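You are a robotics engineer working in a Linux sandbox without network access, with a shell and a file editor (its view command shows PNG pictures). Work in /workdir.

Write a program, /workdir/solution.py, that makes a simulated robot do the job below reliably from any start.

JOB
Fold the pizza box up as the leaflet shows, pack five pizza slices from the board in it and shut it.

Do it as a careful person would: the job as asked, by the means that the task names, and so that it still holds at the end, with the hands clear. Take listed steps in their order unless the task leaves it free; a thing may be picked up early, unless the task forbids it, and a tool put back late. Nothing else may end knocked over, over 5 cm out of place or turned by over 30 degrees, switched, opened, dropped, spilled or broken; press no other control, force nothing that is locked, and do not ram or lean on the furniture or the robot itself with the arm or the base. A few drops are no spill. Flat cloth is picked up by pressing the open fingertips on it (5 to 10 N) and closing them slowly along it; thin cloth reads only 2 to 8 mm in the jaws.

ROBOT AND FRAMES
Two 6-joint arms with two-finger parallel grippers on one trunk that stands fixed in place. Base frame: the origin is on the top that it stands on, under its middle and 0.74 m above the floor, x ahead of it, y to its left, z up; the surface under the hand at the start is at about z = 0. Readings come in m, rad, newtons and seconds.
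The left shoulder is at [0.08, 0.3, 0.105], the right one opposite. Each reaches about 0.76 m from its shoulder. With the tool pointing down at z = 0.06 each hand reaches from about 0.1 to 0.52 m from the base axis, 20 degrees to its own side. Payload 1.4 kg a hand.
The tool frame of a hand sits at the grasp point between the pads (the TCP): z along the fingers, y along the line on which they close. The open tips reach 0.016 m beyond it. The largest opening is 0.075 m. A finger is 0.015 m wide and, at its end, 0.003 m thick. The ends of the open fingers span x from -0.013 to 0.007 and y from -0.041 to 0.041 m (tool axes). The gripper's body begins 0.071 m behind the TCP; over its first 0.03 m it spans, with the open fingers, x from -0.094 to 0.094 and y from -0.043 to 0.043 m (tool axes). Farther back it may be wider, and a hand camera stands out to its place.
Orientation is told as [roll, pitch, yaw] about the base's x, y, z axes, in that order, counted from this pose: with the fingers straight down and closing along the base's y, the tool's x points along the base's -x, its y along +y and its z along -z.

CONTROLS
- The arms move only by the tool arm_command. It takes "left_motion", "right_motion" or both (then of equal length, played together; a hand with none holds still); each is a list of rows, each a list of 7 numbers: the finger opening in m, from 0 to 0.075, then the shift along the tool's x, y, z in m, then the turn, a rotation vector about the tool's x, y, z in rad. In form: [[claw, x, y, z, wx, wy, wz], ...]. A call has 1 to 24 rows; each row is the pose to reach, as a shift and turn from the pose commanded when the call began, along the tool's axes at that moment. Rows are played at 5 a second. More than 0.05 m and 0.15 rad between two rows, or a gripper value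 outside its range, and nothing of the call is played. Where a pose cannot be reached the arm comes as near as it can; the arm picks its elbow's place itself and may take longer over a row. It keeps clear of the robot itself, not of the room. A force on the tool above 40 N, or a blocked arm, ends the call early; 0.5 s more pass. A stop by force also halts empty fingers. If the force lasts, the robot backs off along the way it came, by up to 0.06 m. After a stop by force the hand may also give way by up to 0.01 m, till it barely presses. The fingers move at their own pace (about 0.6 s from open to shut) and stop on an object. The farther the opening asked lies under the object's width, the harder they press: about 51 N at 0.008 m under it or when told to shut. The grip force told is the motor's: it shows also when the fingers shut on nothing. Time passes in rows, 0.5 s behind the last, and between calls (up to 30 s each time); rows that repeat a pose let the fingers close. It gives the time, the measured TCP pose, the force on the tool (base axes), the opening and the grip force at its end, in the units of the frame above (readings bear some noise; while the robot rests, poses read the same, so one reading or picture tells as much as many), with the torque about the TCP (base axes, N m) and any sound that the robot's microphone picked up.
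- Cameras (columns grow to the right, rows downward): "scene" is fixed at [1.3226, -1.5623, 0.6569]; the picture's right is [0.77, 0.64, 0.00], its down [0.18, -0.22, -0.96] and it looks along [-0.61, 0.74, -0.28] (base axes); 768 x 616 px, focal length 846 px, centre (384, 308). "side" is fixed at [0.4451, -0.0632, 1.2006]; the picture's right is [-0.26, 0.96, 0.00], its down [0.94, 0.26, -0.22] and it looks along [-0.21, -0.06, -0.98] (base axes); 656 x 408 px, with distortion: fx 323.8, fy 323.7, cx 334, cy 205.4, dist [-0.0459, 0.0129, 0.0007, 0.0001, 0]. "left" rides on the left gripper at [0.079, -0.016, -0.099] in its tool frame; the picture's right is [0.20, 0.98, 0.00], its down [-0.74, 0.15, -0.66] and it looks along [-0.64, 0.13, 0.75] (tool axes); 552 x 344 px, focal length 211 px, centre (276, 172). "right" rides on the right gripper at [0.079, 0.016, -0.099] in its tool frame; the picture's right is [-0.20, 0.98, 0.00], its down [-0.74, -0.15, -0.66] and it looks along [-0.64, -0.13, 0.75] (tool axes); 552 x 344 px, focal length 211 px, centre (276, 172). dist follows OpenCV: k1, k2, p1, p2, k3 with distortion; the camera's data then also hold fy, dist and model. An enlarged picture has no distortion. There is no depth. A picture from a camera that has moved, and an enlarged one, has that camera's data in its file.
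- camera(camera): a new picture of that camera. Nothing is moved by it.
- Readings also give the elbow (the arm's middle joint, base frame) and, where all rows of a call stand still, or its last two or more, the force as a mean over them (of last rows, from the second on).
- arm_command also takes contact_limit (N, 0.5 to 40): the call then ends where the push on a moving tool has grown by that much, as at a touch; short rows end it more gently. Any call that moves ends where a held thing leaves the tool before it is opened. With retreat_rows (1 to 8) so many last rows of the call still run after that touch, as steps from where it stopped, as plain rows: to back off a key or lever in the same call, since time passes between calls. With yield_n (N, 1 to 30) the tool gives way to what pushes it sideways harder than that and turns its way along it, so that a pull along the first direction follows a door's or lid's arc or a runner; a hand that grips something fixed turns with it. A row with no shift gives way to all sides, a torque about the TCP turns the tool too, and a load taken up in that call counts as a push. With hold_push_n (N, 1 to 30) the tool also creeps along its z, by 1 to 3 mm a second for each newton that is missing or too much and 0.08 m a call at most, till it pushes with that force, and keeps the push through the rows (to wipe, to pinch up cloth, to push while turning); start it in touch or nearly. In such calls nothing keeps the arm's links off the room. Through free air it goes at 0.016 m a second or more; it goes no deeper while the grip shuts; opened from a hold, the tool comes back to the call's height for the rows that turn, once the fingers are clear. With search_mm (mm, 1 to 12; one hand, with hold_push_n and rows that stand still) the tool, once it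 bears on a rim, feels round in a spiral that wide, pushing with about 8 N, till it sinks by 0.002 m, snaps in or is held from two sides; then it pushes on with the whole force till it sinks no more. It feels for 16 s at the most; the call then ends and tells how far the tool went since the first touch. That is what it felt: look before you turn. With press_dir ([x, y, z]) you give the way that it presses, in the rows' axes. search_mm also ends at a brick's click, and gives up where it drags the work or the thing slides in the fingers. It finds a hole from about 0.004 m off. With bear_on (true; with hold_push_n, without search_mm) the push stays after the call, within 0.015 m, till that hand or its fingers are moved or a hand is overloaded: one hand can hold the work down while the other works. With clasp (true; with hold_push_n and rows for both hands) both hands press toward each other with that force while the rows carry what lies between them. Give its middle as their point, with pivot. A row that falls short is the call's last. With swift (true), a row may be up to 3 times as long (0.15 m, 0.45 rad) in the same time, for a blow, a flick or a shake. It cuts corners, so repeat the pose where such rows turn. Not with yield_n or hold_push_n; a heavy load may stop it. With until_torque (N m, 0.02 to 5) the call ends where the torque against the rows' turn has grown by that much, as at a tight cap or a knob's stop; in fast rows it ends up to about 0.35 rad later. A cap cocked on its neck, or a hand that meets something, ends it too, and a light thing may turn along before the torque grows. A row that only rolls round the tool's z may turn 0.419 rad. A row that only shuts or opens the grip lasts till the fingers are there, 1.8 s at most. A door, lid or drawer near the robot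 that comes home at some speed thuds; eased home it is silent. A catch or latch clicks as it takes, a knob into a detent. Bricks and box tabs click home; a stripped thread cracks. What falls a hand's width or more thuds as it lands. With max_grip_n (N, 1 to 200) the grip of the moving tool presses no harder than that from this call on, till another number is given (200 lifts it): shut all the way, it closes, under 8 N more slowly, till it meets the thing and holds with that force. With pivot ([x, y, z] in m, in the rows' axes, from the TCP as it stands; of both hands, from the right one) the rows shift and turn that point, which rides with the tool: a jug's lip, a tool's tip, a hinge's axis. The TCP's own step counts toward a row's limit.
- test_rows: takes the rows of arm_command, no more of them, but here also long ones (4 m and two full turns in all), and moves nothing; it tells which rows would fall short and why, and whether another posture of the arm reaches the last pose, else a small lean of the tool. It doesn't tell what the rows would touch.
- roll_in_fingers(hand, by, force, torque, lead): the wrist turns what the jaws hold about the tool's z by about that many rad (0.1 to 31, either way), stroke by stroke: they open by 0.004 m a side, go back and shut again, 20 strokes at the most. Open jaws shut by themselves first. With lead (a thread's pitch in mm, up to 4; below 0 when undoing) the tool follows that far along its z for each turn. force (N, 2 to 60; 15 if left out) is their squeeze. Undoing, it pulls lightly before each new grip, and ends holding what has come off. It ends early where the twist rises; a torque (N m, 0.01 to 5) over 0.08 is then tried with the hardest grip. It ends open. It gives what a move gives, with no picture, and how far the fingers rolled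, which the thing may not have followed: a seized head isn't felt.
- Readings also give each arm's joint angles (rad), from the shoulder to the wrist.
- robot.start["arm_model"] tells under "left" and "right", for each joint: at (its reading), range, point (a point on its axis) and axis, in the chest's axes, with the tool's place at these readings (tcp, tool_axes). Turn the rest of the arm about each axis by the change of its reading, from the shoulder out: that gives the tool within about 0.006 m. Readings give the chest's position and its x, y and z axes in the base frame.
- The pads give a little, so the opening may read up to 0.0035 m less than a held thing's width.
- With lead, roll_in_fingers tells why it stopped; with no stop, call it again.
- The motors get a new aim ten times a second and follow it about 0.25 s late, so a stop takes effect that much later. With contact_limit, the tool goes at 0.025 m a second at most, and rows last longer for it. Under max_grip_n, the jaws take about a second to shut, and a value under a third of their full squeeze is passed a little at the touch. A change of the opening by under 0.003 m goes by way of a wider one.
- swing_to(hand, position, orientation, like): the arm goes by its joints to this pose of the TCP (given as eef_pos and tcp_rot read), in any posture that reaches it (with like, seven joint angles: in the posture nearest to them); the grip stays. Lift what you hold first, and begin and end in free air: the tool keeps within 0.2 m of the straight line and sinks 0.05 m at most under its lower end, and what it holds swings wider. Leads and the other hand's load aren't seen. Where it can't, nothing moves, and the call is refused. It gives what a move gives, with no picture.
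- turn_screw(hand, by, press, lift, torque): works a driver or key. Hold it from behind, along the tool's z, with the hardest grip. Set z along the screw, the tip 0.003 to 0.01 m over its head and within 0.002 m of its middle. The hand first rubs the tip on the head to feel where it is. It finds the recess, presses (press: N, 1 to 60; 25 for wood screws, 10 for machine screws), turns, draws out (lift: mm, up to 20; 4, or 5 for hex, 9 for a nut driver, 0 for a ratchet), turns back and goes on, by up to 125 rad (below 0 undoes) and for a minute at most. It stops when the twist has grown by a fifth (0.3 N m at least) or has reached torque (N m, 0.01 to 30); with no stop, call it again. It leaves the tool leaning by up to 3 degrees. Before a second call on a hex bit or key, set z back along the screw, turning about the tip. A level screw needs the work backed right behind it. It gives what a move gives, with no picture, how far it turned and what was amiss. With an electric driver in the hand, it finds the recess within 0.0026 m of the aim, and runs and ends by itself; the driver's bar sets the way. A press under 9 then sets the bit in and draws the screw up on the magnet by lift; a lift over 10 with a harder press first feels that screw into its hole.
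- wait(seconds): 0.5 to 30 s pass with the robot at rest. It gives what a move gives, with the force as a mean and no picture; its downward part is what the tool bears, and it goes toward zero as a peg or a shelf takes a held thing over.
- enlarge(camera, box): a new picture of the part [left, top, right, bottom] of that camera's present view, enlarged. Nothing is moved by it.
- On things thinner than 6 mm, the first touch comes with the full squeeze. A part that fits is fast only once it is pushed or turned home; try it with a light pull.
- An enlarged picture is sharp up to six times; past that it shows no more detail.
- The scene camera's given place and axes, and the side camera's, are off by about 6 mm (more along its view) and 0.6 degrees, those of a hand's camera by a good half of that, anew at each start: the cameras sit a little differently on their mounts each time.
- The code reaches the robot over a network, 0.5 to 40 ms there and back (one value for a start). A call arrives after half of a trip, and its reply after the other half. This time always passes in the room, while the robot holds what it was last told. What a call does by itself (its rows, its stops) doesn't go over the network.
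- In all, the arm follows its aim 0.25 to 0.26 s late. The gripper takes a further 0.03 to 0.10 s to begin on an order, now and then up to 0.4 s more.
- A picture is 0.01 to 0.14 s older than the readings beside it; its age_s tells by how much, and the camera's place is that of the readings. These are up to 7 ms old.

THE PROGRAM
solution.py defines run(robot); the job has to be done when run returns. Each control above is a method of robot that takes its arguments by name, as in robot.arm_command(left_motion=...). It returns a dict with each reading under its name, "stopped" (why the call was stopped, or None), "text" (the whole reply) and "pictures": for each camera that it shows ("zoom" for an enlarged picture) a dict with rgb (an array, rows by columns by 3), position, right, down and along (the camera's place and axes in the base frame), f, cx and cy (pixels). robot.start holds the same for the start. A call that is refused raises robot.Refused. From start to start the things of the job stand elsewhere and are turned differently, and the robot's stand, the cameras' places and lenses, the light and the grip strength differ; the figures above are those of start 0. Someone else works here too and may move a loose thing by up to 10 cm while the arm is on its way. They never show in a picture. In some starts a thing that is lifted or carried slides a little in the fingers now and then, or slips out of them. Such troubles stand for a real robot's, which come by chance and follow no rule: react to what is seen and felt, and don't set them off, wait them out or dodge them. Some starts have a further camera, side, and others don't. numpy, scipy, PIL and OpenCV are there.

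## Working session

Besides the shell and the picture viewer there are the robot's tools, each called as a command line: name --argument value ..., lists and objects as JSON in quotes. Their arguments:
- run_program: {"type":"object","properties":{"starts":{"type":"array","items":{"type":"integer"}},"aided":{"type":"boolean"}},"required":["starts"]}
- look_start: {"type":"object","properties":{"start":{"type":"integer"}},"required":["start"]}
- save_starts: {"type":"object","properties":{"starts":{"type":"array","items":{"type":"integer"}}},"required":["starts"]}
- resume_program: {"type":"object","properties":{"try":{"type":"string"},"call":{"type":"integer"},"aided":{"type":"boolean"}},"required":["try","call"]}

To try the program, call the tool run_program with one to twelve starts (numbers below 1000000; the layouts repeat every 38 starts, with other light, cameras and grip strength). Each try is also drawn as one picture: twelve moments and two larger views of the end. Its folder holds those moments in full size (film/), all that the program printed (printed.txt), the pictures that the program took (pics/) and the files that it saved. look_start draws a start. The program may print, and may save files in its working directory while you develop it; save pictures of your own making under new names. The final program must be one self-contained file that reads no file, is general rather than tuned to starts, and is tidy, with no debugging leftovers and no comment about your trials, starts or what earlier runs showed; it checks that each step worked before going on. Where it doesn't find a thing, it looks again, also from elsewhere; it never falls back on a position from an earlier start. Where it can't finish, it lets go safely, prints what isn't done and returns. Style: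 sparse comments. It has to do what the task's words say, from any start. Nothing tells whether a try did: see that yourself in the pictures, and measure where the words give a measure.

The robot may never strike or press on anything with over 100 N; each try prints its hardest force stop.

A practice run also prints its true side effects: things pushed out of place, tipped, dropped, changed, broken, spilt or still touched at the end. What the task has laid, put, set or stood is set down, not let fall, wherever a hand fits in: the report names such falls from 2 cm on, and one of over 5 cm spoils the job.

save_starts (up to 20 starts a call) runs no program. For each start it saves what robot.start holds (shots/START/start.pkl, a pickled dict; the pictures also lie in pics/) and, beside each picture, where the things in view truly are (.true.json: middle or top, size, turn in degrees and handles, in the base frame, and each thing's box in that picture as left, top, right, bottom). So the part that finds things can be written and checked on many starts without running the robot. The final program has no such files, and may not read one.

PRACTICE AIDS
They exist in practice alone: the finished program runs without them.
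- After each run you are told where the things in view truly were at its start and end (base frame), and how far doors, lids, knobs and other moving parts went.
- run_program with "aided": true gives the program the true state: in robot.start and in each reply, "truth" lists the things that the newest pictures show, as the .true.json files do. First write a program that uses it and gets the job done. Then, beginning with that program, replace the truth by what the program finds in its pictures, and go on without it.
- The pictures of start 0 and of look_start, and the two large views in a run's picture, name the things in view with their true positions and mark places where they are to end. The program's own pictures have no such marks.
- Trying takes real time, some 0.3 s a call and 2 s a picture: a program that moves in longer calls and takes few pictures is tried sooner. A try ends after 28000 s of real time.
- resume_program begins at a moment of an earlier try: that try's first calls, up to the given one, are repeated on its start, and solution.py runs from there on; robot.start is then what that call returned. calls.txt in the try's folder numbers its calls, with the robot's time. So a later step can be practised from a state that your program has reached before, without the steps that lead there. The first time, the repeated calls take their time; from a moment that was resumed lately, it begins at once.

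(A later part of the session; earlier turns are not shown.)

```bash
cd /workdir && ls && wc -l src/*.py && cat src/e18.py && cat src/jobs.py
```

```text
__pycache__
base.py
brief.py
build.sh
fake.py
last.sh
log.txt
mont.py
old
pics
rec.py
runs
shots
solution.py
src
start0
t_arms.py
t_calls.py
t_err.py
t_fit0.py
t_fit1.py
t_k.py
t_kin.py
t_lid.py
t_lock.py
t_map.py
t_map2.py
t_path.py
t_plate.py
t_rect.py
t_stop.py
t_tab.py
t_top.py
   31 src/body.py
   82 src/card.py
   10 src/dbg.py
  304 src/dev.py
   19 src/e17.py
   20 src/e18.py
   11 src/e19.py
   83 src/geom.py
   88 src/jobs.py
   96 src/kin.py
  284 src/ops.py
  379 src/plan.py
  154 src/rig.py
   35 src/site.py
  104 src/space.py
  321 src/world.py
 2021 total


def run(robot):
    note(robot.start)
    variant('e21', [dict(), dict(empty=1, shove=4, back=3, flap=(55, 115)), dict(shove=8, back=6, flap=(80, 160), wing=(82, 160)),
                    dict(empty=1, curl=27, top=80), dict(reach=0.025, side=(70, 150), flap=(55, 115))])
    OPT.update(rich=1)
    g = Hands(robot)
    w = g.world
    g.site = true_site()
    w.put_box(true_box())
    try:
        calibrate0(g, 'right', [((0.05, -0.1, 0.09), 0, (10, 0)), ((0.08, 0.0, 0.08), 80, (10, 0)), ((0.0, -0.1, 0.08), -80, (0, 20)),
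                                ((0.1, 0.1, 0.08), 0, (25, 0))])
        calibrate0(g, 'left', [((0.0, 0.1, 0.09), 0, (10, 0)), ((0.05, 0.08, 0.08), 80, (25, 0)), ((-0.05, 0.1, 0.08), -80, (10, 20)),
                               ((0.05, 0.0, 0.08), 0, (35, 0))])
        SNAP.update(['lock', 'shut', 'raise'])
        work(g, None, 52)
    finally:
        dump(g)

OPT = {}


BASE_SPOTS = [(u, v) for u in (-0.045, 0, 0.04) for v in (-0.07, 0, 0.07)]
FLAT_SPOTS = BASE_SPOTS + [(u, v) for u in (-0.18, -0.105, 0.105, 0.155) for v in (-0.06, 0, 0.06)]


def crease_ways(make, name, *options):
    return lambda: [make(name, s, flip, *args) for s in PLACES[kind(name)] for flip in (1, -1) for args in options]


def ear_ways(name, angles, tops):
    now = angles[name]
    return lambda: [turn_ear(name, flip, angles, now + ahead, top) for flip in (1, -1) for ahead in (0, 20) for top in tops
                    if 0.59 * (top - 15) > now + 8]


def front_ways(make, tilts, *args):
    return lambda: [make(s, flip, *args, tilt) for s in PLACES['inner'] for flip in (1, -1) for tilt in tilts]


def slice_ways(berth, picks):
    return lambda: [lay_slice(berth, pitch, flip, hands) for pitch in PITCHES for flip in (1, -1)
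                    for hands in [[hand for hand in HANDS if (hand, pitch) in picks]] if hands]


def lid_ways(now):
    return lambda: [raise_lid(wing, flip, now, top, pitches) for wing in ('wing+', 'wing-') for flip, top, pitches in (
        (1, 85, (0, 45)), (1, 85, (20, 45)), (1, 65, (0, 25)), (1, 65, (-15, 25)), (1, 65, (20, 25)), (-1, 65, (0, 50)), (-1, 65, (20, 50)))]


def shut_ways(now):
    return lambda: [shut_lid(s, flip, now, tilts, lean) for s in (0, 0.05, -0.05) for flip in (1, -1) for tilts in ((25, 25), (25, 0), (12, 0))
                    for lean in (0, 25)]


def coming_jobs(angles, picks=()):
    """What is left to do, in the leaflet's order, with the angles that each job is expected to meet."""
    a, jobs = dict(angles), []

    def add(name, rank, make, busy, hold=None, **after):
        jobs.append(Job(name, rank, a, after, make, busy, hold))
        a.update(after)

    def raise_panel(name, rank, busy, enough, top):
        if a[name] < 27:
            add(('pry', name), rank, crease_ways(lever, name, (a[name],)), busy, **{name: 38})
        if a[name] < enough:
            add(('press', name), rank, crease_ways(press_over, name, *[(a[name], top, roll) for roll in (32, 40, 48)]), busy, **{name: enough + 5})

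    if a['front'] < 80 or a['rim'] + a['inner'] < 165:
        wall = ['front', 'rim', 'inner', 'ear+', 'ear-']
        for s in '+-':
            if max(a['ear' + s], a['heel' + s]) < 25:
                raise_panel('side' + s, 0, [n + s for n in ('side', 'ear', 'heel')], *OPT.get('side', (76, 150)))
        for name in ('ear+', 'ear-', 'heel+', 'heel-'):
            busy = [n + name[-1] for n in ('side', kind(name))]
            if a[name] < 25:
                add(('turn', name), 1, ear_ways(name, dict(a), (145, 125, 95, 70)), busy, FLAT_SPOTS, **{name: 35})
            if a[name] < 58:
                add(('finish', name), 1, ear_ways(name, dict(a), (145, 125)), busy, FLAT_SPOTS, **{name: 68})
        if a['front'] < 25:
            if a['front'] < 5 and a['rim'] + a['inner'] < OPT.get('curl', 17):
                add(('pry', 'inner'), 2, crease_ways(lever, 'inner', (a['rim'] + a['inner'],)), wall[:3], rim=22)
            add(('raise', 'front'), 3, front_ways(raise_front, (30, 20), a['front'], a['rim'] + a['inner']), wall, BASE_SPOTS, front=35, rim=25)
        add(('lock', 'front'), 3, front_ways(lock_front, (20, 8), a['front'], a['rim'] + a['inner']), wall, 'side',
            **dict.fromkeys(wall + ['side+', 'side-'], 90))
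    if a['lid'] < 30:
        for name in ('wing+', 'wing-'):
            raise_panel(name, 4, [name], *OPT.get('wing', (76, 155)))
        raise_panel('flap', 4, ['flap'], *OPT.get('flap', (70, 140)))
    top = ['back', 'lid', 'flap', 'wing+', 'wing-']
    if a['back'] + a['lid'] < 12:
        add(('raise', 'lid'), 5, lid_ways(a['back'] + a['lid']), top, BASE_SPOTS, back=25)
    for berth, pick in enumerate(picks, len(BERTHS) - len(picks)):
        jobs.append(Job((f'pack{berth}', 'slice'), 6, a, {}, slice_ways(berth, pick), picks=pick))
    if a['back'] + a['lid'] < 172:
        add(('shut', 'lid'), 7, shut_ways(a['back'] + a['lid']), top + ['front', 'rim', 'inner'], 'wall', back=90, lid=90)
    return jobs


def ready_jobs(jobs):
    first = {}
    for job in jobs:
        if job.rank == jobs[0].rank:
            first.setdefault(job.name[1], job)
    return list(first.values())
```

```bash
cd /workdir && cat src/ops.py
```

```text
# The ways to work the card, all in the box's frame. Angles are in degrees here.
WIDTH = {'side': 0.0492, 'wing': 0.0411, 'flap': 0.0413, 'inner': 0.0537}
PLACES = {'side': (0, -0.04, 0.04), 'wing': (-0.215, -0.235, -0.195), 'flap': (0, -0.04, 0.04, -0.08, 0.08),
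          'inner': (0, -0.035, 0.035)}


def kind(name):
    return name.rstrip('+-')


def sign(name):
    return -1 if name[-1] == '-' else 1


def frames_at(angles):
    return panel_frames({name: rad(a) for name, a in angles.items()})


def span(a, b, step):
    return np.linspace(a, b, 2 + int(abs(b - a) / step))


def toward(angle):
    return vec(math.cos(rad(angle)), 0, math.sin(rad(angle)))


def behind(edge, spot, normal):
    """Where a fingertip has to be to bear on a panel at the spot, or with its pad on the panel's edge."""
    return spot - max(0, (spot - edge) @ normal) * normal


class Move:
    """Steps played in one go. With feel, a touch-down; with alone, the other hand lets go first. It leaves these angles."""

    def __init__(self, *steps, feel=None, alone=False, leaves=None, **options):
        self.steps, self.feel, self.alone, self.leaves, self.options = steps, feel, alone, leaves or {}, options


class Way:
    """One way to do a job: its moves, what speaks against it, the spots that need the table under them, and the card's sweep."""

    def __init__(self, *moves, cost=0.0, ground=(), sweep=(), hands=HANDS, pitch=None):
        self.hands, self.pitch = hands, pitch
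        self.moves, self.cost, self.ground, self.sweep = moves, cost, np.reshape(ground, (-1, 3)), np.reshape(sweep, (-1, 4))
        self.steps = [s for m in moves for s in m.steps]
        self.Ts = np.array([s.T for s in self.steps])
        self.spans = np.array([s.span for s in self.steps])
        self.held = sum(len(m.steps) for m in itertools.takewhile(lambda m: not m.alone, moves))


class Crease:
    """A place on a crease that lies on the table, with one fingertip inside of it and one outside."""

    def __init__(self, name, s, flip):
        panel = PANELS['rim' if name == 'inner' else name]
        self.along, self.out = panel['axis'], np.cross(Z, panel['axis'])
        self.point = panel['point'] * (1, 1, 0) + s * np.abs(self.along)
        self.width, self.flip = WIDTH[kind(name)], flip

    def step(self, inside, roll, width, jaw=None, press=0, lift=0.0, push=0):
        anchor = self.point - inside * self.out + (THICK + lift) * Z
        R = turn(self.along, rad(roll)) @ axes(-Z, self.flip * self.out)
        return Step(tip_pose(anchor, R, -self.flip * width / 2), width if jaw is None else jaw, -press * Z - push * self.out, anchor, width)

    def across(self, inside, roll, bite):
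        s = min(0.99, (inside * math.sin(rad(roll)) + bite) / self.width)
        return inside * math.cos(rad(roll)) + self.width * math.sqrt(1 - s * s)


def lever(name, s, flip, rest, top=48):
    """One fingertip pins the card inside the crease; the other squeezes the panel's edge and rolls it up."""
    c = Crease(name, s, flip)
    bite = 0.0 if rest < 6 else c.width * math.sin(rad(rest))
    inside = min(OPT.get('inside', 0.028), 0.067 - c.width * math.cos(rad(rest)))
    first = 0 if bite else -3
    push, slow = OPT.get('push', 6), OPT.get('slow', 8) * (not bite)

    def rolled(roll, press, push=0):
        return c.step(inside, roll, c.across(inside, roll, bite), 0, press, 0.003 * math.sin(rad(max(0, roll))), push)

    last = c.across(inside, top, bite)
    return Way(Move(c.step(inside, first, OPEN, lift=0.02 + bite)),
               Move(c.step(inside, first, OPEN), feel=(0, -flip * OPEN / 2, TIP)),
               Move(rolled(first, 8, push / 2), pace=0.003, rest=2, max_grip_n=7),
               Move(*[rolled(first + k, 20, push) for k in range(slow + 1)],
                    *[rolled(r, 22 - r / 6, push * (1 - r / top)) for r in np.linspace(first + slow, top, 8)[1:]],
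                    max_grip_n=OPT.get('grip', 12), rest=1),
               Move(c.step(inside, top, last, OPEN, 3), c.step(inside, top - 10, OPEN, lift=0.004), c.step(inside, 15, OPEN, lift=0.01),
                    c.step(0.01, 0, OPEN, lift=0.06)),
               ground=[c.point - inside * c.out, c.point + c.width * c.out])


def press_over(name, s, flip, rest, top, roll):
    """One fingertip pins the card; the other presses a raised panel nearly flat, so that it springs back to upright."""
    c = Crease(name, s, flip)
    inside = min(c.width - 0.006, 0.067 - c.width * math.cos(rad(rest)))
    most = min(top, roll + deg(math.acos((0.004 - inside * math.cos(rad(roll))) / c.width)))
    bite = c.width * math.sin(rad(rest))
    first, last = c.across(inside, roll, bite), inside * math.sin(rad(most)) / math.sin(rad(most - roll)) + 0.001

    def at(r, width, press):
        return c.step(inside, r, width, press=press, lift=0.003 * math.sin(rad(r)))

    return Way(Move(c.step(inside, 0, OPEN, lift=0.02 + bite)),
               Move(c.step(inside, 0, OPEN), feel=(0, -flip * OPEN / 2, TIP)),
               Move(at(0, c.across(inside, 0, bite), 12), *[at(r, c.across(inside, r, bite), 18 - r / 8) for r in span(0, roll, 7)[1:]],
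                    *[at(roll, w, 12) for w in span(first, last, 0.005)[1:]], max_grip_n=OPT.get('crush', 25), rest=10),
               Move(*[at(roll * (1 - k), last + k * (0.066 - last), 6) for k in np.linspace(0, 1, 10)[1:]],
                    c.step(inside - 0.008, 0, OPEN, lift=0.005), c.step(inside - 0.008, 0, OPEN, lift=c.width + 0.012)),
               cost=(top - most) / 12 + roll / 100, ground=[c.point - inside * c.out])


def turn_ear(name, flip, angles, first, top):
    """Pinches an ear from above and turns it in about its crease."""
    side, end = PANELS[name]['parent'], np.sign(PANELS[name]['point'][0])

    def at(s, e, jaw=0, lift=0.0, facing=None):
        F = frames_at({side: s, name: e})[name]
        G = frames_at({side: 87, name: e if facing is None else facing})[name]
        tip = apply(F, (end * 0.112, sign(name) * 0.154, THICK / 2)) + lift * Z
        return Step(tip_pose(tip, axes(-sign(name) * G[:3, 1], flip * G[:3, 2])), jaw)

    rest = max(first, min(top, 0.59 * top - 1))
    return Way(Move(at(angles[side], angles[name], 0.044, 0.034, first)),
               Move(at(angles[side], angles[name], 0.044, 0, first), rest=1),
               Move(at(87, first), rest=2, max_grip_n=40),
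               Move(*[at(87, e) for e in span(first, top, 8)[1:]], rest=5),
               Move(*[at(87, e) for e in span(top, rest, 8)[1:]], at(87, rest, 0.04), at(87, rest, 0.04, 0.034)),
               cost=(first - angles[name]) / 40 + (150 - top) / 30)


def wall_spot(front, curl, reach, s):
    """A spot on the outside of the inner wall."""
    bend = min(0.85 * curl, 45 + curl / 4)
    return apply(frames_at({'front': front, 'rim': bend, 'inner': curl - bend})['inner'], (0.1348 + reach, s, 0))


def raise_front(s, flip, front, curl, tilt):
    """The shut fingers scoop the inner wall's edge up, then slide down onto the front wall and crease it."""
    R = axes(toward(270 - tilt), flip * toward(-tilt))

    def step(tip, push=0, up=0):
        return Step(tip_pose(tip, R, -flip * 0.003), 0, -push * X + up * Z)

    def face(f):
        return apply(frames_at({'front': f})['front'], (0.116, s, 0))

    edge, top = wall_spot(front, curl, 0.047, s), OPT.get('top', 74)
    start = vec(edge[0] + 0.014, s, 0.006 * math.sin(rad(tilt)))
    under = start - 0.017 * X + 0.001 * Z - edge
    arc = [step(wall_spot(front + k * (35 - front), curl + k * max(0, 35 - curl), 0.047, s) + under, 7, 4 * (1 - k))
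           for k in np.linspace(0, 1, 9)]
    return Way(Move(step(start + 0.04 * toward(90 - tilt) + 0.02 * Z)),
               Move(step(start), feel=(0, flip * 0.003, TIP)),
               Move(step(start + 0.001 * Z), *arc, pace=0.01),
               Move(*[step(face(f), 7) for f in span(50, top, 8)], pace=0.012, rest=8),
               Move(*[step(face(f), (f - 35) / 6) for f in span(top, 35, 12)[1:]], step(face(35) + 0.035 * X),
                    step(face(35) + 0.055 * X + 0.065 * Z), pace=0.02),
               cost=(30 - tilt) / 30, ground=[vec(0.07, s, 0), start])


def lock_front(s, flip, front, curl, tilt):
    """The leading fingertip pushes the front wall against the held side and rides the inner wall over and down.
    Then the jaws pinch both walls till the tabs click."""
    def step(tip, tilt, width, push=0, press=0, jaw=None):
        R = axes(toward(270 - tilt), flip * toward(-tilt))
        return Step(tip_pose(tip, R, -flip * width / 2), width if jaw is None else jaw, -push * X - press * Z, tip, width)

    def spot(f, c):
        root, tip = wall_spot(f, c, 0, s), wall_spot(f, c, np.interp(c, (125, 180), (OPT.get('reach', 0.03), 0.036)), s)
        return root + (tip - root) * (min(1, (0.077 - root[2]) / (tip[2] - root[2])) if tip[2] > 0.077 else 1)

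    def pushing(f, off=0.0):
        lean = np.interp(f, (60, 88), (tilt, 0))
        tip = behind(wall_spot(f, curl, 0.048, s), spot(f, curl), toward(193 - lean)) + (0.003 + off) * X
        return step(tip, lean, wide, 0 if off else np.interp(f, (front, 90), (1, shove)))

    def folding(c):
        tip = spot(90, c) + np.interp(c, (60, 90), (0.002, 0)) * X
        width = min(wide, np.interp(c, (100, 130), (0.095, 0.0805)) - tip[0])
        return step(tip, 0, width, np.interp(c, (60, 120), (shove, OPT.get('back', 4))), np.interp(c, (curl, 60, 120, 170), (2, 10, 10, 3)))

    wide, shove = 0.056, OPT.get('shove', 6)
    curl = min(curl, 55)
    start, home = pushing(min(front, 60), 0.022), wall_spot(90, 180, 0.036, s)
    sweep = [(*wall_spot(90, c, 0.05, v), 0.006) for c in range(0, 180, 15) for v in (-0.12, -0.1, 0.1, 0.12)]
    return Way(Move(Step(shifted(start.T, 0.04 * Z), wide)),
               Move(start, rest=1),
               Move(*map(pushing, span(min(front, 60), 90, 6)), pace=0.008, rest=2, max_grip_n=200),
               Move(*map(folding, span(curl + 5, 75, 6)), pace=0.005, rest=1),
               Move(*map(folding, span(75, 100, 4)[1:]), pace=0.005, rest=2),
               Move(*map(folding, span(100, 135, 6)[1:]), rest=1),
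               Move(*map(folding, span(135, 168, 7)[1:]), rest=1),
               Move(step(home, 0, 0.01, 4, 3, 0), step(home, 0, 0.01, 4, 8, 0), rest=5),
               Move(step(home, 0, 0.01, jaw=0), *[step(home - 0.012 * X + z * Z, 0, 0.034) for z in (0, 0, 0, 0.055)]),
               cost=(20 - tilt) / 30 + abs(s) * 5, ground=[vec(0.07, s, 0)], sweep=sweep)


# Where each slice is lowered across the box, and where it then shoves its neighbours to make room for the last one.
BERTHS = [(0.075,), (0.018, 0.0455), (-0.075,), (-0.018, 0.0035, -0.0455), (0.002,)]
PITCHES = (0, 15, -15, 28, -28)


def slice_grip(pitch, flip):
    return tip_pose(vec(0, 0, 0.009), axes(-Z, flip * X) @ turn(Y, rad(pitch)))


def lay_slice(berth, pitch, flip, hands):
    def at(v, lift, jaw=0.0, width=0.042):
        return Step(pose((-0.003, v, THICK + lift), turn(Z, math.pi / 2)) @ slice_grip(pitch, flip), jaw, span=max(jaw, width))

    path, last = BERTHS[berth], berth == len(BERTHS) - 1
    loose = 0.047 if last else 0.051
    return Way(Move(at(path[0], 0.07)),
               Move(at(path[0], 0.028), rest=1),
               Move(*[at(path[0] + d, 0.013) for d in (0, 0.008, 0.008, -0.008, -0.008, 0) * last],
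                    *[at(v, 0.002) for v in path for _ in range(2)], at(path[-1], 0), pace=0.008, rest=1),
               Move(*[at(path[-1], 0, loose)] * 3, at(path[-1], 0.03, loose), at(path[-1], 0.07, loose), pace=0.015),
               cost=abs(pitch) / 40, ground=[vec(0, path[0], 0)], hands=hands, pitch=pitch)


def lid_angles(total):
    back = min(0.88 * total, 87)
    return {'back': back, 'lid': total - back}


@functools.cache
def lid_sweep(top):
    points = []
    for total in span(0, top, 10):
        frames = frames_at({**lid_angles(total), 'flap': 75, 'wing+': 85, 'wing-': 85})
        points += [apply(frames[n], np.insert(MARK_XY[MARK_PANEL == NAMES.index(n)][::4], 2, 0, 1)) for n in ('lid', 'flap', 'wing+', 'wing-')]
    return np.insert(np.vstack(points), 3, 0.008, 1)


def raise_lid(wing, flip, first, top, pitches):
    """Pinches a wing lightly, so that it can turn in the fingers, and raises the back wall and the lid by it."""
    def at(total, jaw=0, back=0.0):
        pin = apply(frames_at({**lid_angles(total), wing: 88})[wing], (-0.213, sign(wing) * 0.15, THICK / 2))
        up = toward(90 - np.interp(total, (0, top), pitches))
        return Step(tip_pose(pin + (back - 0.009) * up, axes(-up, flip * Y)), jaw)

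    rest = max(first, 0.5 * (top - 25))
    return Way(Move(at(first, 0.04, 0.04)),
               Move(at(first, 0.04), rest=1),
               Move(at(first), rest=3, max_grip_n=15),
               Move(*map(at, span(first, top, 6)[1:]), rest=10, leaves=lid_angles(top)),
               Move(*map(at, span(top, rest, 8)[1:]), at(rest, 0.036), at(rest, 0.036), at(rest, 0.036, 0.05), leaves=lid_angles(rest)),
               cost=(85 - top) / 25 + abs(pitches[0]) / 100, sweep=lid_sweep(top))


def shut_lid(s, flip, first, tilts, lean):
    """The rear finger swings the lid over; the front finger steers the flap in behind the front wall."""
    def lid_spot(total, reach):
        return apply(frames_at(lid_angles(total))['lid'], (-0.1282 - reach, s, 0))

    def step(rear, tilt, width=OPEN, force=(0, 0, 0)):
        R = turn(X, -flip * rad(lean)) @ turn(Y, -rad(tilt)) @ axes(-Z, flip * X)
        return Step(tip_pose(rear, R, -flip * width / 2), width, force, rear)

    def pushing(total, force=2, off=0.0):
        tilt = np.interp(total, (40, 100, 150), (tilts[0], tilts[1], 0))
        rear = behind(lid_spot(total, 0.1495), lid_spot(total, np.interp(total, (60, 95), (0.123, 0.1))), toward(tilt))
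        rear -= np.interp(total, (0, 60), (0.012, 0)) * Z
        return step(rear + max(0, 0.004 - rear[2]) * Z - off * X, tilt, force=force * toward(90 - total))

    def steering(total, front, height):
        rear = lid_spot(total, 0.1)
        d = vec(front, s, height) - rear
        return step(rear, deg(math.atan2(d[2], d[0])), np.linalg.norm(d), (-2, 0, -2))

    near, top = pushing(first, 0, 0.02), lid_spot(181, 0.1)
    return Way(Move(Step(shifted(near.T, -0.05 * near.T[:3, 2]), OPEN)),
               Move(near, rest=1),
               Move(*map(pushing, span(first, 118, 6)), pace=0.02, leaves=lid_angles(118)),
               Move(*map(pushing, span(118, 155, 6)[1:]), pace=0.015, alone=True),
               Move(steering(157, 0.085, 0.07), steering(159, 0.072, 0.066), steering(160, 0.061, 0.066), pace=0.005, rest=2),
               Move(steering(165, 0.061, 0.061), steering(169, 0.064, 0.059), pace=0.004, rest=1),
               Move(step(lid_spot(170, 0.1), 0, force=-3 * Z), step(top, 0, force=-8 * Z), pace=0.004, rest=OPT.get('stay', 25)),
               Move(step(top + 0.012 * Z, 0), pace=0.003, rest=2),
               Move(step(top + 0.05 * Z, 0), leaves=lid_angles(180)),
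               cost=abs(lean) / 40 + abs(s) * 10 + (25 - tilts[0]) / 40, sweep=lid_sweep(118))
```

```bash
cd /workdir && cat src/plan.py
```

```text
CELL = 0.015
PRESSES = [(turn(Y, -rad(lean)) @ turn(X, rad(side)) @ turn(Z, rad(roll)) @ DOWN, math.hypot(lean, side) / 60 + abs(roll) / 500)
           for lean, side in ((0, 0), (12, 0), (24, 0), (34, 0), (0, 25), (0, -25), (20, 25), (20, -25)) for roll in (0, 50, -50, 95, -95)]
AROUND = np.stack(np.meshgrid(*[np.arange(-0.9, 0.9, CELL)] * 2, indexing='ij'), -1)


def lookup(raster, corner, cell, xy):
    i = np.clip(np.round((xy - corner) / cell).astype(int), 0, np.array(raster.shape) - 1)
    return raster[i[..., 0], i[..., 1]]


def stand_map(chain, paths):
    """For each place of an arm's foot in the box's frame: how far it is inside the region whence one of the paths is in reach."""
    feet = AROUND.reshape(-1, 2)
    good = np.zeros(len(feet), bool)
    for Ts in paths:
        left = np.nonzero(~good & (np.linalg.norm(feet - Ts[0, :2, 3], axis=1) < 0.7))[0]
        for T in Ts[np.unique(np.linspace(0, len(Ts) - 1, 12).astype(int))]:
            d = T[:2, 3] - feet[left]
            ahead = np.zeros((len(left), 4, 4))
            c, s = (d / (np.linalg.norm(d, axis=1, keepdims=True) + 1e-9)).T[..., None]
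            ahead[:, 0], ahead[:, 1], ahead[:, 2] = c * T[0] + s * T[1], c * T[1] - s * T[0], T[2]
            ahead[:, :2, 3] = chain.base + np.outer(np.linalg.norm(d, axis=1), (1, 0))
            left = left[chain.joints(ahead)[1] > 0.1]
        good[left] = True
    good = good.reshape(AROUND.shape[:2])
    return (ndimage.distance_transform_edt(good) - 0.5) * CELL


class Job:
    """One step of the work: the ways to do it, the panels that the hand is meant to touch, and how the box is held."""

    def __init__(self, name, rank, angles, after, make, busy=(), hold=None, picks=None):
        self.name, self.rank, self.angles, self.after = name, rank, dict(angles), after
        self.make, self.busy, self.hold, self.picks = make, busy, hold, picks
        self.pinched = hold in ('wall', 'side')
        self.folds = {n: rad(a) for n, a in angles.items()}

    def ways(self):
        card = Space(card_slabs(np.eye(4), self.folds, [*self.busy, *lying(self.folds)]))
        ways = []
        for way in self.make():
            free = card.clearance(hand_balls(way.Ts, way.spans)).min()
            way.cost += 100 * max(0, 0.008 - free)
            if free > -0.002:
                ways.append(way)
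        return ways


def wall_grips(angles, leans=(0,), sides_only=False):
    """Pinches from above on the walls that stand: pose at rest, pose upright, and cost."""
    out, places = [], (-0.02, -0.04, 0) if sides_only else PLACES['side']
    for name, places in (('side+', places), ('side-', places), ('front', () if sides_only else (0, -0.07, 0.07))):
        if angles[name] > (85 if name == 'front' else 40):
            along = PANELS[name]['axis']
            across = np.cross(Z, along)
            upright, height = (88, 0.018) if sides_only else (90, 0.027)
            for s, flip, lean in itertools.product(places, (1, -1), leans):
                foot = PANELS[name]['point'] + s * np.abs(along) - 0.003 * across * (name == 'front')
                R = turn(along, rad(upright - 90)) @ turn(across, rad(lean)) @ axes(-Z, flip * across)
                tips = [foot + turn(along, rad(a)) @ across * height for a in (angles[name], upright)]
                out.append((*[tip_pose(tip, R) for tip in tips], abs(lean) / 40 + abs(s)))
    return out


class Hands(Rig):
    """Chooses hands and postures for the jobs, and keeps the arms clear of things and of each other."""

    def __init__(self, robot):
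        super().__init__(robot)
        self.site = None
        self.holding = None
        self.maps = {}

    def space(self, hand):
        w = self.world
        return Space([TABLE_SLAB] + card_slabs(w.box(), w.folds()) + self.site.slabs(), np.vstack([POST_BALLS, self.balls(other(hand))]))

    def route(self, hand, step, load=None):
        jaw = max(step.span, self.width(hand))
        return free_path(self.world.chain[hand], self.space(hand), self.posture(hand), self.posture(hand, step.T), jaw, load)

    def travel(self, hand, step, load=None):
        chain = self.world.chain[hand]
        if not self.synced[hand]:
            self.swing(hand, self.aim[hand].T)
        route = self.route(hand, step, load)
        if route is None:
            raise Snag('no free path')
        steps = [Step(T, step.jaw) for T in chain.forward(joint_path(route, 0.13))[1:]]
        self.move(hand, *steps, pace=0.045, **({} if load is not None else {'max_grip_n': 200}))

    def sweep(self, hand, way, box):
        """The balls of the arm along this way and the room that it has, if it is in reach and clear of things."""
        q, room = self.world.reach(hand, box @ way.Ts)
        if room.min() > 0.05 and (self.site.support(apply(box, way.ground)) > 0.008).all():
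            balls = arm_balls(self.world.chain[hand], q, way.spans)
            if Space(self.site.slabs(), POST_BALLS).clearance(balls).min() > 0.003:
                return balls, room.min()

    def holds(self, hand, job, box):
        """The poses in which this hand could hold the box: approach, hold and cost."""
        if job.pinched:
            return [(box @ rest, box @ up, cost) for rest, up, cost in wall_grips(job.angles, (0, 20, -20, 35, -35), job.hold == 'side')]
        out = []
        for spot in job.hold:
            p = apply(box, (*spot, THICK))
            d = p[:2] - self.world.chain[hand].base
            if self.site.support(p) > 0.015 and np.linalg.norm(d) < 0.62:
                facing = turn(Z, math.atan2(d[1], d[0]))
                for R, cost in PRESSES:
                    T = tip_pose(p, facing @ R)
                    out.append((T, T, cost + 0.3 * (abs(spot[0]) > 0.079)))
        return out

    def find_hold(self, hand, job, box, avoid):
        """The best hold for this hand that keeps out of the other one's way: cost, approach and hold."""
        avoid = Space(balls=avoid)
        if self.holding == hand and not job.pinched and not self.aim[hand].span and self.aim[hand].wrench.any() and box is self.here and avoid.clearance(self.balls(hand)).min() > 0.015:
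            spot = apply(inv(box) @ self.aim[hand].T, (0, 0, TIP))[:2]
            if np.linalg.norm(np.array(job.hold) - spot, axis=1).min() < 0.02:
                return -0.5, None, None
        holds = self.holds(hand, job, box)
        if not holds:
            return None
        near, Ts, cost = (np.array(a) for a in zip(*holds))
        q, room = self.world.reach(hand, Ts)
        ok = np.nonzero((room > 0.1) & (self.world.reach(hand, pose(0.045 * Z) @ near)[1] > 0.03))[0]
        if not len(ok):
            return None
        balls = arm_balls(self.world.chain[hand], q[ok], 0.0)
        free = Space(card_slabs(box, job.folds, lying(job.folds)) + self.site.slabs(), POST_BALLS).clearance(balls)
        free = free[:, FINGERS * job.pinched:].min(1)
        apart = avoid.clearance(balls).min(1)
        cost = cost[ok] + 40 * np.maximum(0, 0.02 - free) + 30 * np.maximum(0, 0.035 - apart) + 100 * (np.minimum(free, apart) < 0.005)
        i = np.argmin(cost)
        return (cost[i], near[ok[i]], Ts[ok[i]]) if cost[i] < 50 else None

    def choose(self, jobs, box=None):
        """The best job, hand, way and hold with the box at this place, or None."""
        self.here = self.world.box()
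        box = self.here if box is None else box
        options = [(way.cost + 4 * max(0, 0.25 - found[1]) + 0.3 * (hand == self.holding), job, hand, way, found[0])
                   for job in jobs for way in job.ways for hand in way.hands for found in [self.sweep(hand, way, box)] if found]
        best = None
        for cost, job, hand, way, balls in sorted(options, key=lambda o: o[0])[:14]:
            if best and cost - 0.5 > best[0]:
                break
            busy = np.vstack([balls[:way.held].reshape(-1, 4), carried(box, way.sweep)])
            hold = self.find_hold(other(hand), job, box, busy) if job.hold else (0, None, None)
            if hold and (not best or cost + hold[0] < best[0]):
                best = (cost + hold[0], job, hand, way, balls, hold[1:])
        return best and best[1:]

    def let_go(self):
        if self.holding:
            hand, self.holding = self.holding, None
            T, jaw = self.aim[hand].T, 0.0 if self.aim[hand].wrench.any() else 0.035
            self.move(hand, *[Step(T, jaw)] * 3, Step(shifted(T, 0.045 * Z), jaw))

    def make_room(self, hand, balls):
        """Takes this hand out of the way of the balls, if it is in it."""
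        avoid, chain = Space(balls=balls), self.world.chain[hand]
        if avoid.clearance(self.balls(hand)).min() > 0.03:
            return
        outward = 1 if hand == 'left' else -1
        Ts = np.array([pose(np.r_[chain.base, 0.135] + r * turn(Z, a)[:, 0], turn(Z, a) @ DOWN)
                       for a in outward * np.radians([-40, -20, 0, 20, 40, 60]) for r in (0.2, 0.28, 0.35)])
        q = chain.joints(Ts)[0]
        parked = arm_balls(chain, q, 0.03)
        free = np.minimum(avoid.clearance(parked), self.space(hand).clearance(parked) + 0.02).min(1)
        for best in np.argsort(0.005 * np.abs(q - self.posture(hand)).sum(1) - np.minimum(free, 0.06))[:5]:
            if self.route(hand, Step(Ts[best], self.aim[hand].jaw)):
                return self.travel(hand, Step(Ts[best], self.aim[hand].jaw))

    def take_hold(self, hand, near, T, pinch):
        jaw = 0.045 if pinch else 0.0
        above = Step(shifted(near, 0.04 * Z), jaw)
        self.make_room(other(hand), arm_balls(self.world.chain[hand], self.world.reach(hand, [above.T, T])[0], jaw))
        self.travel(hand, above)
        self.holding = hand
        if pinch:
            self.move(hand, Step(near, jaw), Step(T, 0), rest=3, max_grip_n=40)
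            if self.width(hand) < 0.0008:
                raise Snag('no wall in the fingers')
        else:
            self.feel(hand, Step(T, 0), (0, 0, TIP), THICK, 11)

    def picks(self, piece):
        """For each hand and pitch of the tool, the best way to pick this slice: cost, slice and tool pose."""
        others = Space([TABLE_SLAB] + [slab for slab in self.site.slabs() if slab[0] is not piece], POST_BALLS)
        middle, out = vec(0, 0, 0.012), {}
        options = [(abs(tilt) / 10 + abs(yaw) / 15, pitch, piece @ about(middle, Y, rad(tilt)) @ about(middle, Z, rad(yaw)) @ slice_grip(pitch, flip))
                   for tilt in (0, 12, -12) for yaw in (0, 12, -12, 20, -20) for pitch in PITCHES for flip in (1, -1)]
        Ts = np.array([T for _, _, T in options])
        for hand in HANDS:
            q, room = self.world.reach(hand, Ts)
            room = np.minimum(room, self.world.reach(hand, pose(0.05 * Z) @ Ts)[1] + 0.03)
            for i in np.nonzero(room > 0.06)[0]:
                cost, pitch, T = options[i]
                cost += 4 * max(0, 0.25 - room[i])
                if cost < out.get((hand, pitch), [9])[0] and others.clearance(arm_balls(self.world.chain[hand], q[i], 0.064)).min() > 0.002:
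                    out[hand, pitch] = (cost, piece, T)
        best = min([cost for cost, _, _ in out.values()], default=0)
        return {key: pick for key, pick in out.items() if pick[0] < best + 1.5}

    def fetch(self, hand, piece, T, pitch):
        """Picks the slice up. Gives its shape in the tool's frame, as balls."""
        above = shifted(T, 0.05 * Z)
        self.make_room(other(hand), arm_balls(self.world.chain[hand], self.world.reach(hand, [above, T])[0], OPEN))
        self.travel(hand, Step(above, 0.066))
        self.move(hand, Step(shifted(T, 0.02 * Z), 0.066), Step(T, 0.066), pace=0.012, rest=1)
        self.move(hand, Step(T, 0), rest=5, max_grip_n=OPT.get('bite', 16))
        if not 0.034 < self.width(hand) < 0.049:
            raise Snag('no slice in the fingers')
        self.carrying = hand
        self.site.slices = [other_piece for other_piece in self.site.slices if other_piece is not piece]
        self.move(hand, Step(above, 0, span=0.042), pace=0.015)
        centres = apply(inv(slice_grip(pitch, 1)), [(x, y, 0.01) for x in (-0.011, 0.011) for y in np.linspace(-0.043, 0.043, 5)])
        return np.insert(centres, 3, 0.012, 1)

    def perform(self, job, hand, way, balls, hold):
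        if not job.hold or hold[0] is not None:
            self.let_go()
            if job.hold:
                self.take_hold(other(hand), *hold, job.pinched)
            else:
                self.make_room(other(hand), balls)
        box = self.world.box()
        self.travel(hand, way.steps[0].placed(box), self.fetch(hand, *job.picks[hand, way.pitch][1:], way.pitch) if job.picks else None)
        for move in way.moves[1:]:
            if move is way.moves[-1]:
                self.carrying = None
            if move.alone:
                self.let_go()
                self.make_room(other(hand), np.vstack([balls.reshape(-1, 4), carried(box, lid_sweep(180))]))
            self.play(hand, move, box)
            for name, angle in move.leaves.items():
                self.world.assume(self.world.index(name), rad(angle), 0.1)

    def play(self, hand, move, box):
        steps = [s.placed(box) for s in move.steps]
        if move.feel is None:
            self.move(hand, *steps, **move.options)
        else:
            height = apply(steps[0].T, move.feel)[2]
            box[2, 3] += self.feel(hand, steps[0], move.feel, THICK if height > 0.0025 else 0.0)

    def margins(self, key, paths, places):
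        """For each hand, how far the box could be off from each place (x, y, heading) with one of the paths in reach."""
        if key not in self.maps:
            self.maps[key] = stand_map(self.world.chain['left'], paths())
        return np.array([lookup(self.maps[key], AROUND[0, 0], CELL, seen_from(places, self.world.chain[h].base)) for h in HANDS])

    def job_margin(self, job, places):
        work = np.full((2, len(places)), -1.0)
        for pitch, hands in {way.pitch: way.hands for way in job.ways}.items():
            rows = [HANDS.index(hand) for hand in hands]
            margins = self.margins((job.name, pitch), lambda: [way.Ts for way in job.ways if way.pitch == pitch], places)
            work[rows] = np.maximum(work, margins)[rows]
        if job.pinched:
            grips = lambda: [T[None] for _, T, _ in wall_grips(job.angles, (0, 20, -20), job.hold == 'side')]
            work = np.minimum(work, self.margins(job.hold, grips, places)[::-1])
        elif job.hold:
            d = np.array([np.linalg.norm(seen_from(places, self.world.chain[h].base)[:, None] - job.hold, axis=2) for h in HANDS])
            work = np.minimum(work, np.minimum(0.55 - d, d - 0.17).max(2)[::-1])
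        ground = job.ways[0].ground[:, :2] if job.ways else []
        return np.min([work.max(0)] + [self.site.support(spread(places, p)) for p in ground], 0)

    def footing(self, places, folds):
        """How clear of other things and of the table's edge the box is at each place."""
        points = np.vstack([apply(T, np.insert(MARK_XY[MARK_PANEL == i][::4], 2, 0, 1)) for i, T in enumerate(panel_frames(folds).values())])
        free = self.site.support(places[:, :2]) - 0.07
        for p in points[np.argsort(-np.linalg.norm(points[:, :2], axis=1))]:
            rows = np.nonzero(free > -0.03)[0]
            free[rows] = np.minimum(free[rows], self.site.room(spread(places[rows], p[:2]), p[2]))
        return free

    def relocate(self, jobs, ready):
        """Drags the box by one of its walls to where the most of the coming jobs can be done."""
        w = self.world
        x, y, heading = w.x[:3]
        grid = np.stack(np.meshgrid(x + 0.02 * np.arange(-int((x - 0.08) / 0.02), (0.6 - x) / 0.02),
                                    y + 0.02 * np.arange(-int((y + 0.6) / 0.02), (0.6 - y) / 0.02),
                                    heading + np.radians(np.arange(0, 360, 10)), indexing='ij'), -1)
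        places = grid.reshape(-1, 3)
        origin = np.argmin(np.abs(places - w.x[:3]).sum(1))
        free = self.footing(places, w.folds())
        least = min(0.012, free[origin] - 0.004)
        nodes = np.nonzero(free >= least)[0]
        places, free, origin = places[nodes], free[nodes], np.searchsorted(nodes, origin)
        grips = [g for g in wall_grips(ready[0].angles) if g[2] < 0.01]
        if not grips:
            raise Snag('no wall to drag the box by')
        usable = np.vstack([self.margins(up.round(2).tobytes(), lambda: [np.array([up, shifted(up, 0.045 * Z)])], places)
                            for _, up, _ in grips]) > 0
        effort, before = csgraph.dijkstra(drag_graph(grid.shape[:3], nodes, free, usable), directed=False, indices=origin, return_predecessors=True)
        margin = np.array([self.job_margin(job, places) for job in jobs])
        score, chain = np.zeros(len(places)), np.ones(len(places), bool)
        for rank in sorted({job.rank for job in jobs}):
            group = margin[[job.rank == rank for job in jobs]]
            score += chain * ((group > 0.012) * (1 + 10 * np.minimum(group, 0.045))).sum(0)
            chain &= (group > 0.012).all(0)
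        first = margin[[job in ready for job in jobs]].max(0)
        score += 30 * np.minimum(first, 0.03) + 25 * np.minimum(free, 0.04) - effort[:len(places)] / 25
        score[first <= 0] = -np.inf
        score[origin] = -np.inf
        for _ in range(30):
            goal = np.argmax(score)
            if score[goal] == -np.inf:
                break
            if self.choose(ready, flat_pose(*places[goal])):
                route = [goal]
                while route[-1] != origin:
                    route.append(before[route[-1]])
                layer, index = np.divmod(route[::-1], len(places))
                end = 1 + np.argmax(layer[1:] != layer[1])
                grip, hand = divmod(layer[1] - 1, 2)
                return self.drag(HANDS[hand], grips[grip], places[index[1:end]], least)
            score[np.linalg.norm((places - places[goal]) * (1, 1, 0.15), axis=1) < 0.03] = -np.inf
        raise Snag('no place for the box')

    def drag(self, hand, grip, places, least):
        near, up, _ = grip
        places = np.column_stack([places[:, :2], np.unwrap(places[:, 2])])

        def line(a, b):
            return np.linspace(a, b, 2 + int(np.linalg.norm((b - a) * (1, 1, 0.2)) / 0.02))

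        route, i = [], 0
        while i < len(places) - 1:
            for j in range(len(places) - 1, i, -1):
                part = line(places[i], places[j])
                reach = self.world.reach(hand, [flat_pose(*p) @ up for p in part])[1]
                if reach.min() > 0.08 and self.footing(part, self.world.folds()).min() >= least:
                    break
            route, i = route + [flat_pose(*p) for p in part[1:]], j
        self.let_go()
        Ts = [box @ up for box in route]
        self.make_room(other(hand), arm_balls(self.world.chain[hand], self.world.reach(hand, Ts)[0], 0.0))
        box = self.world.box()
        self.take_hold(hand, box @ near, box @ up, True)
        self.move(hand, *[Step(T, 0) for T in Ts], pace=0.02, twist=0.1, rest=1)
        self.world.put_box(route[-1])
        self.let_go()
        return hand


def seen_from(places, point):
    d = (complex(*point) - (places[:, 0] + 1j * places[:, 1])) * np.exp(-1j * places[:, 2])
    return np.column_stack([d.real, d.imag])


def spread(places, point):
    d = complex(*point) * np.exp(1j * places[:, 2])
    return places[:, :2] + np.column_stack([d.real, d.imag])


def drag_graph(shape, nodes, free, usable):
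    """Layer 0 holds the places with the box let go; each further layer the places with one grip on it."""
    n = len(nodes)
    number = np.full(shape, -1)
    number.ravel()[nodes] = np.arange(n)
    number = np.pad(np.pad(number, ((1, 1), (1, 1), (0, 0)), constant_values=-1), ((0, 0), (0, 0), (1, 1)), 'wrap')
    at = np.array(np.unravel_index(nodes, shape)) + 1
    toll = 1 + 60 * np.maximum(0, 0.025 - free)
    edges = []
    for layer, ok in enumerate(usable, 1):
        a = np.nonzero(ok)[0]
        edges.append((a, layer * n + a, np.full(len(a), 6.0)))
        for step in list(itertools.product((-1, 0, 1), repeat=3))[:13]:
            b = number[tuple(at[:, a] + np.array(step)[:, None])]
            both = (b >= 0) & ok[b]
            edges.append((layer * n + a[both], layer * n + b[both], 0.25 * np.linalg.norm(step) * (toll[a[both]] + toll[b[both]])))
    a, b, cost = (np.concatenate(e) for e in zip(*edges))
    return sparse.csr_matrix((cost, (a, b)), shape=(n * (len(usable) + 1),) * 2)
```

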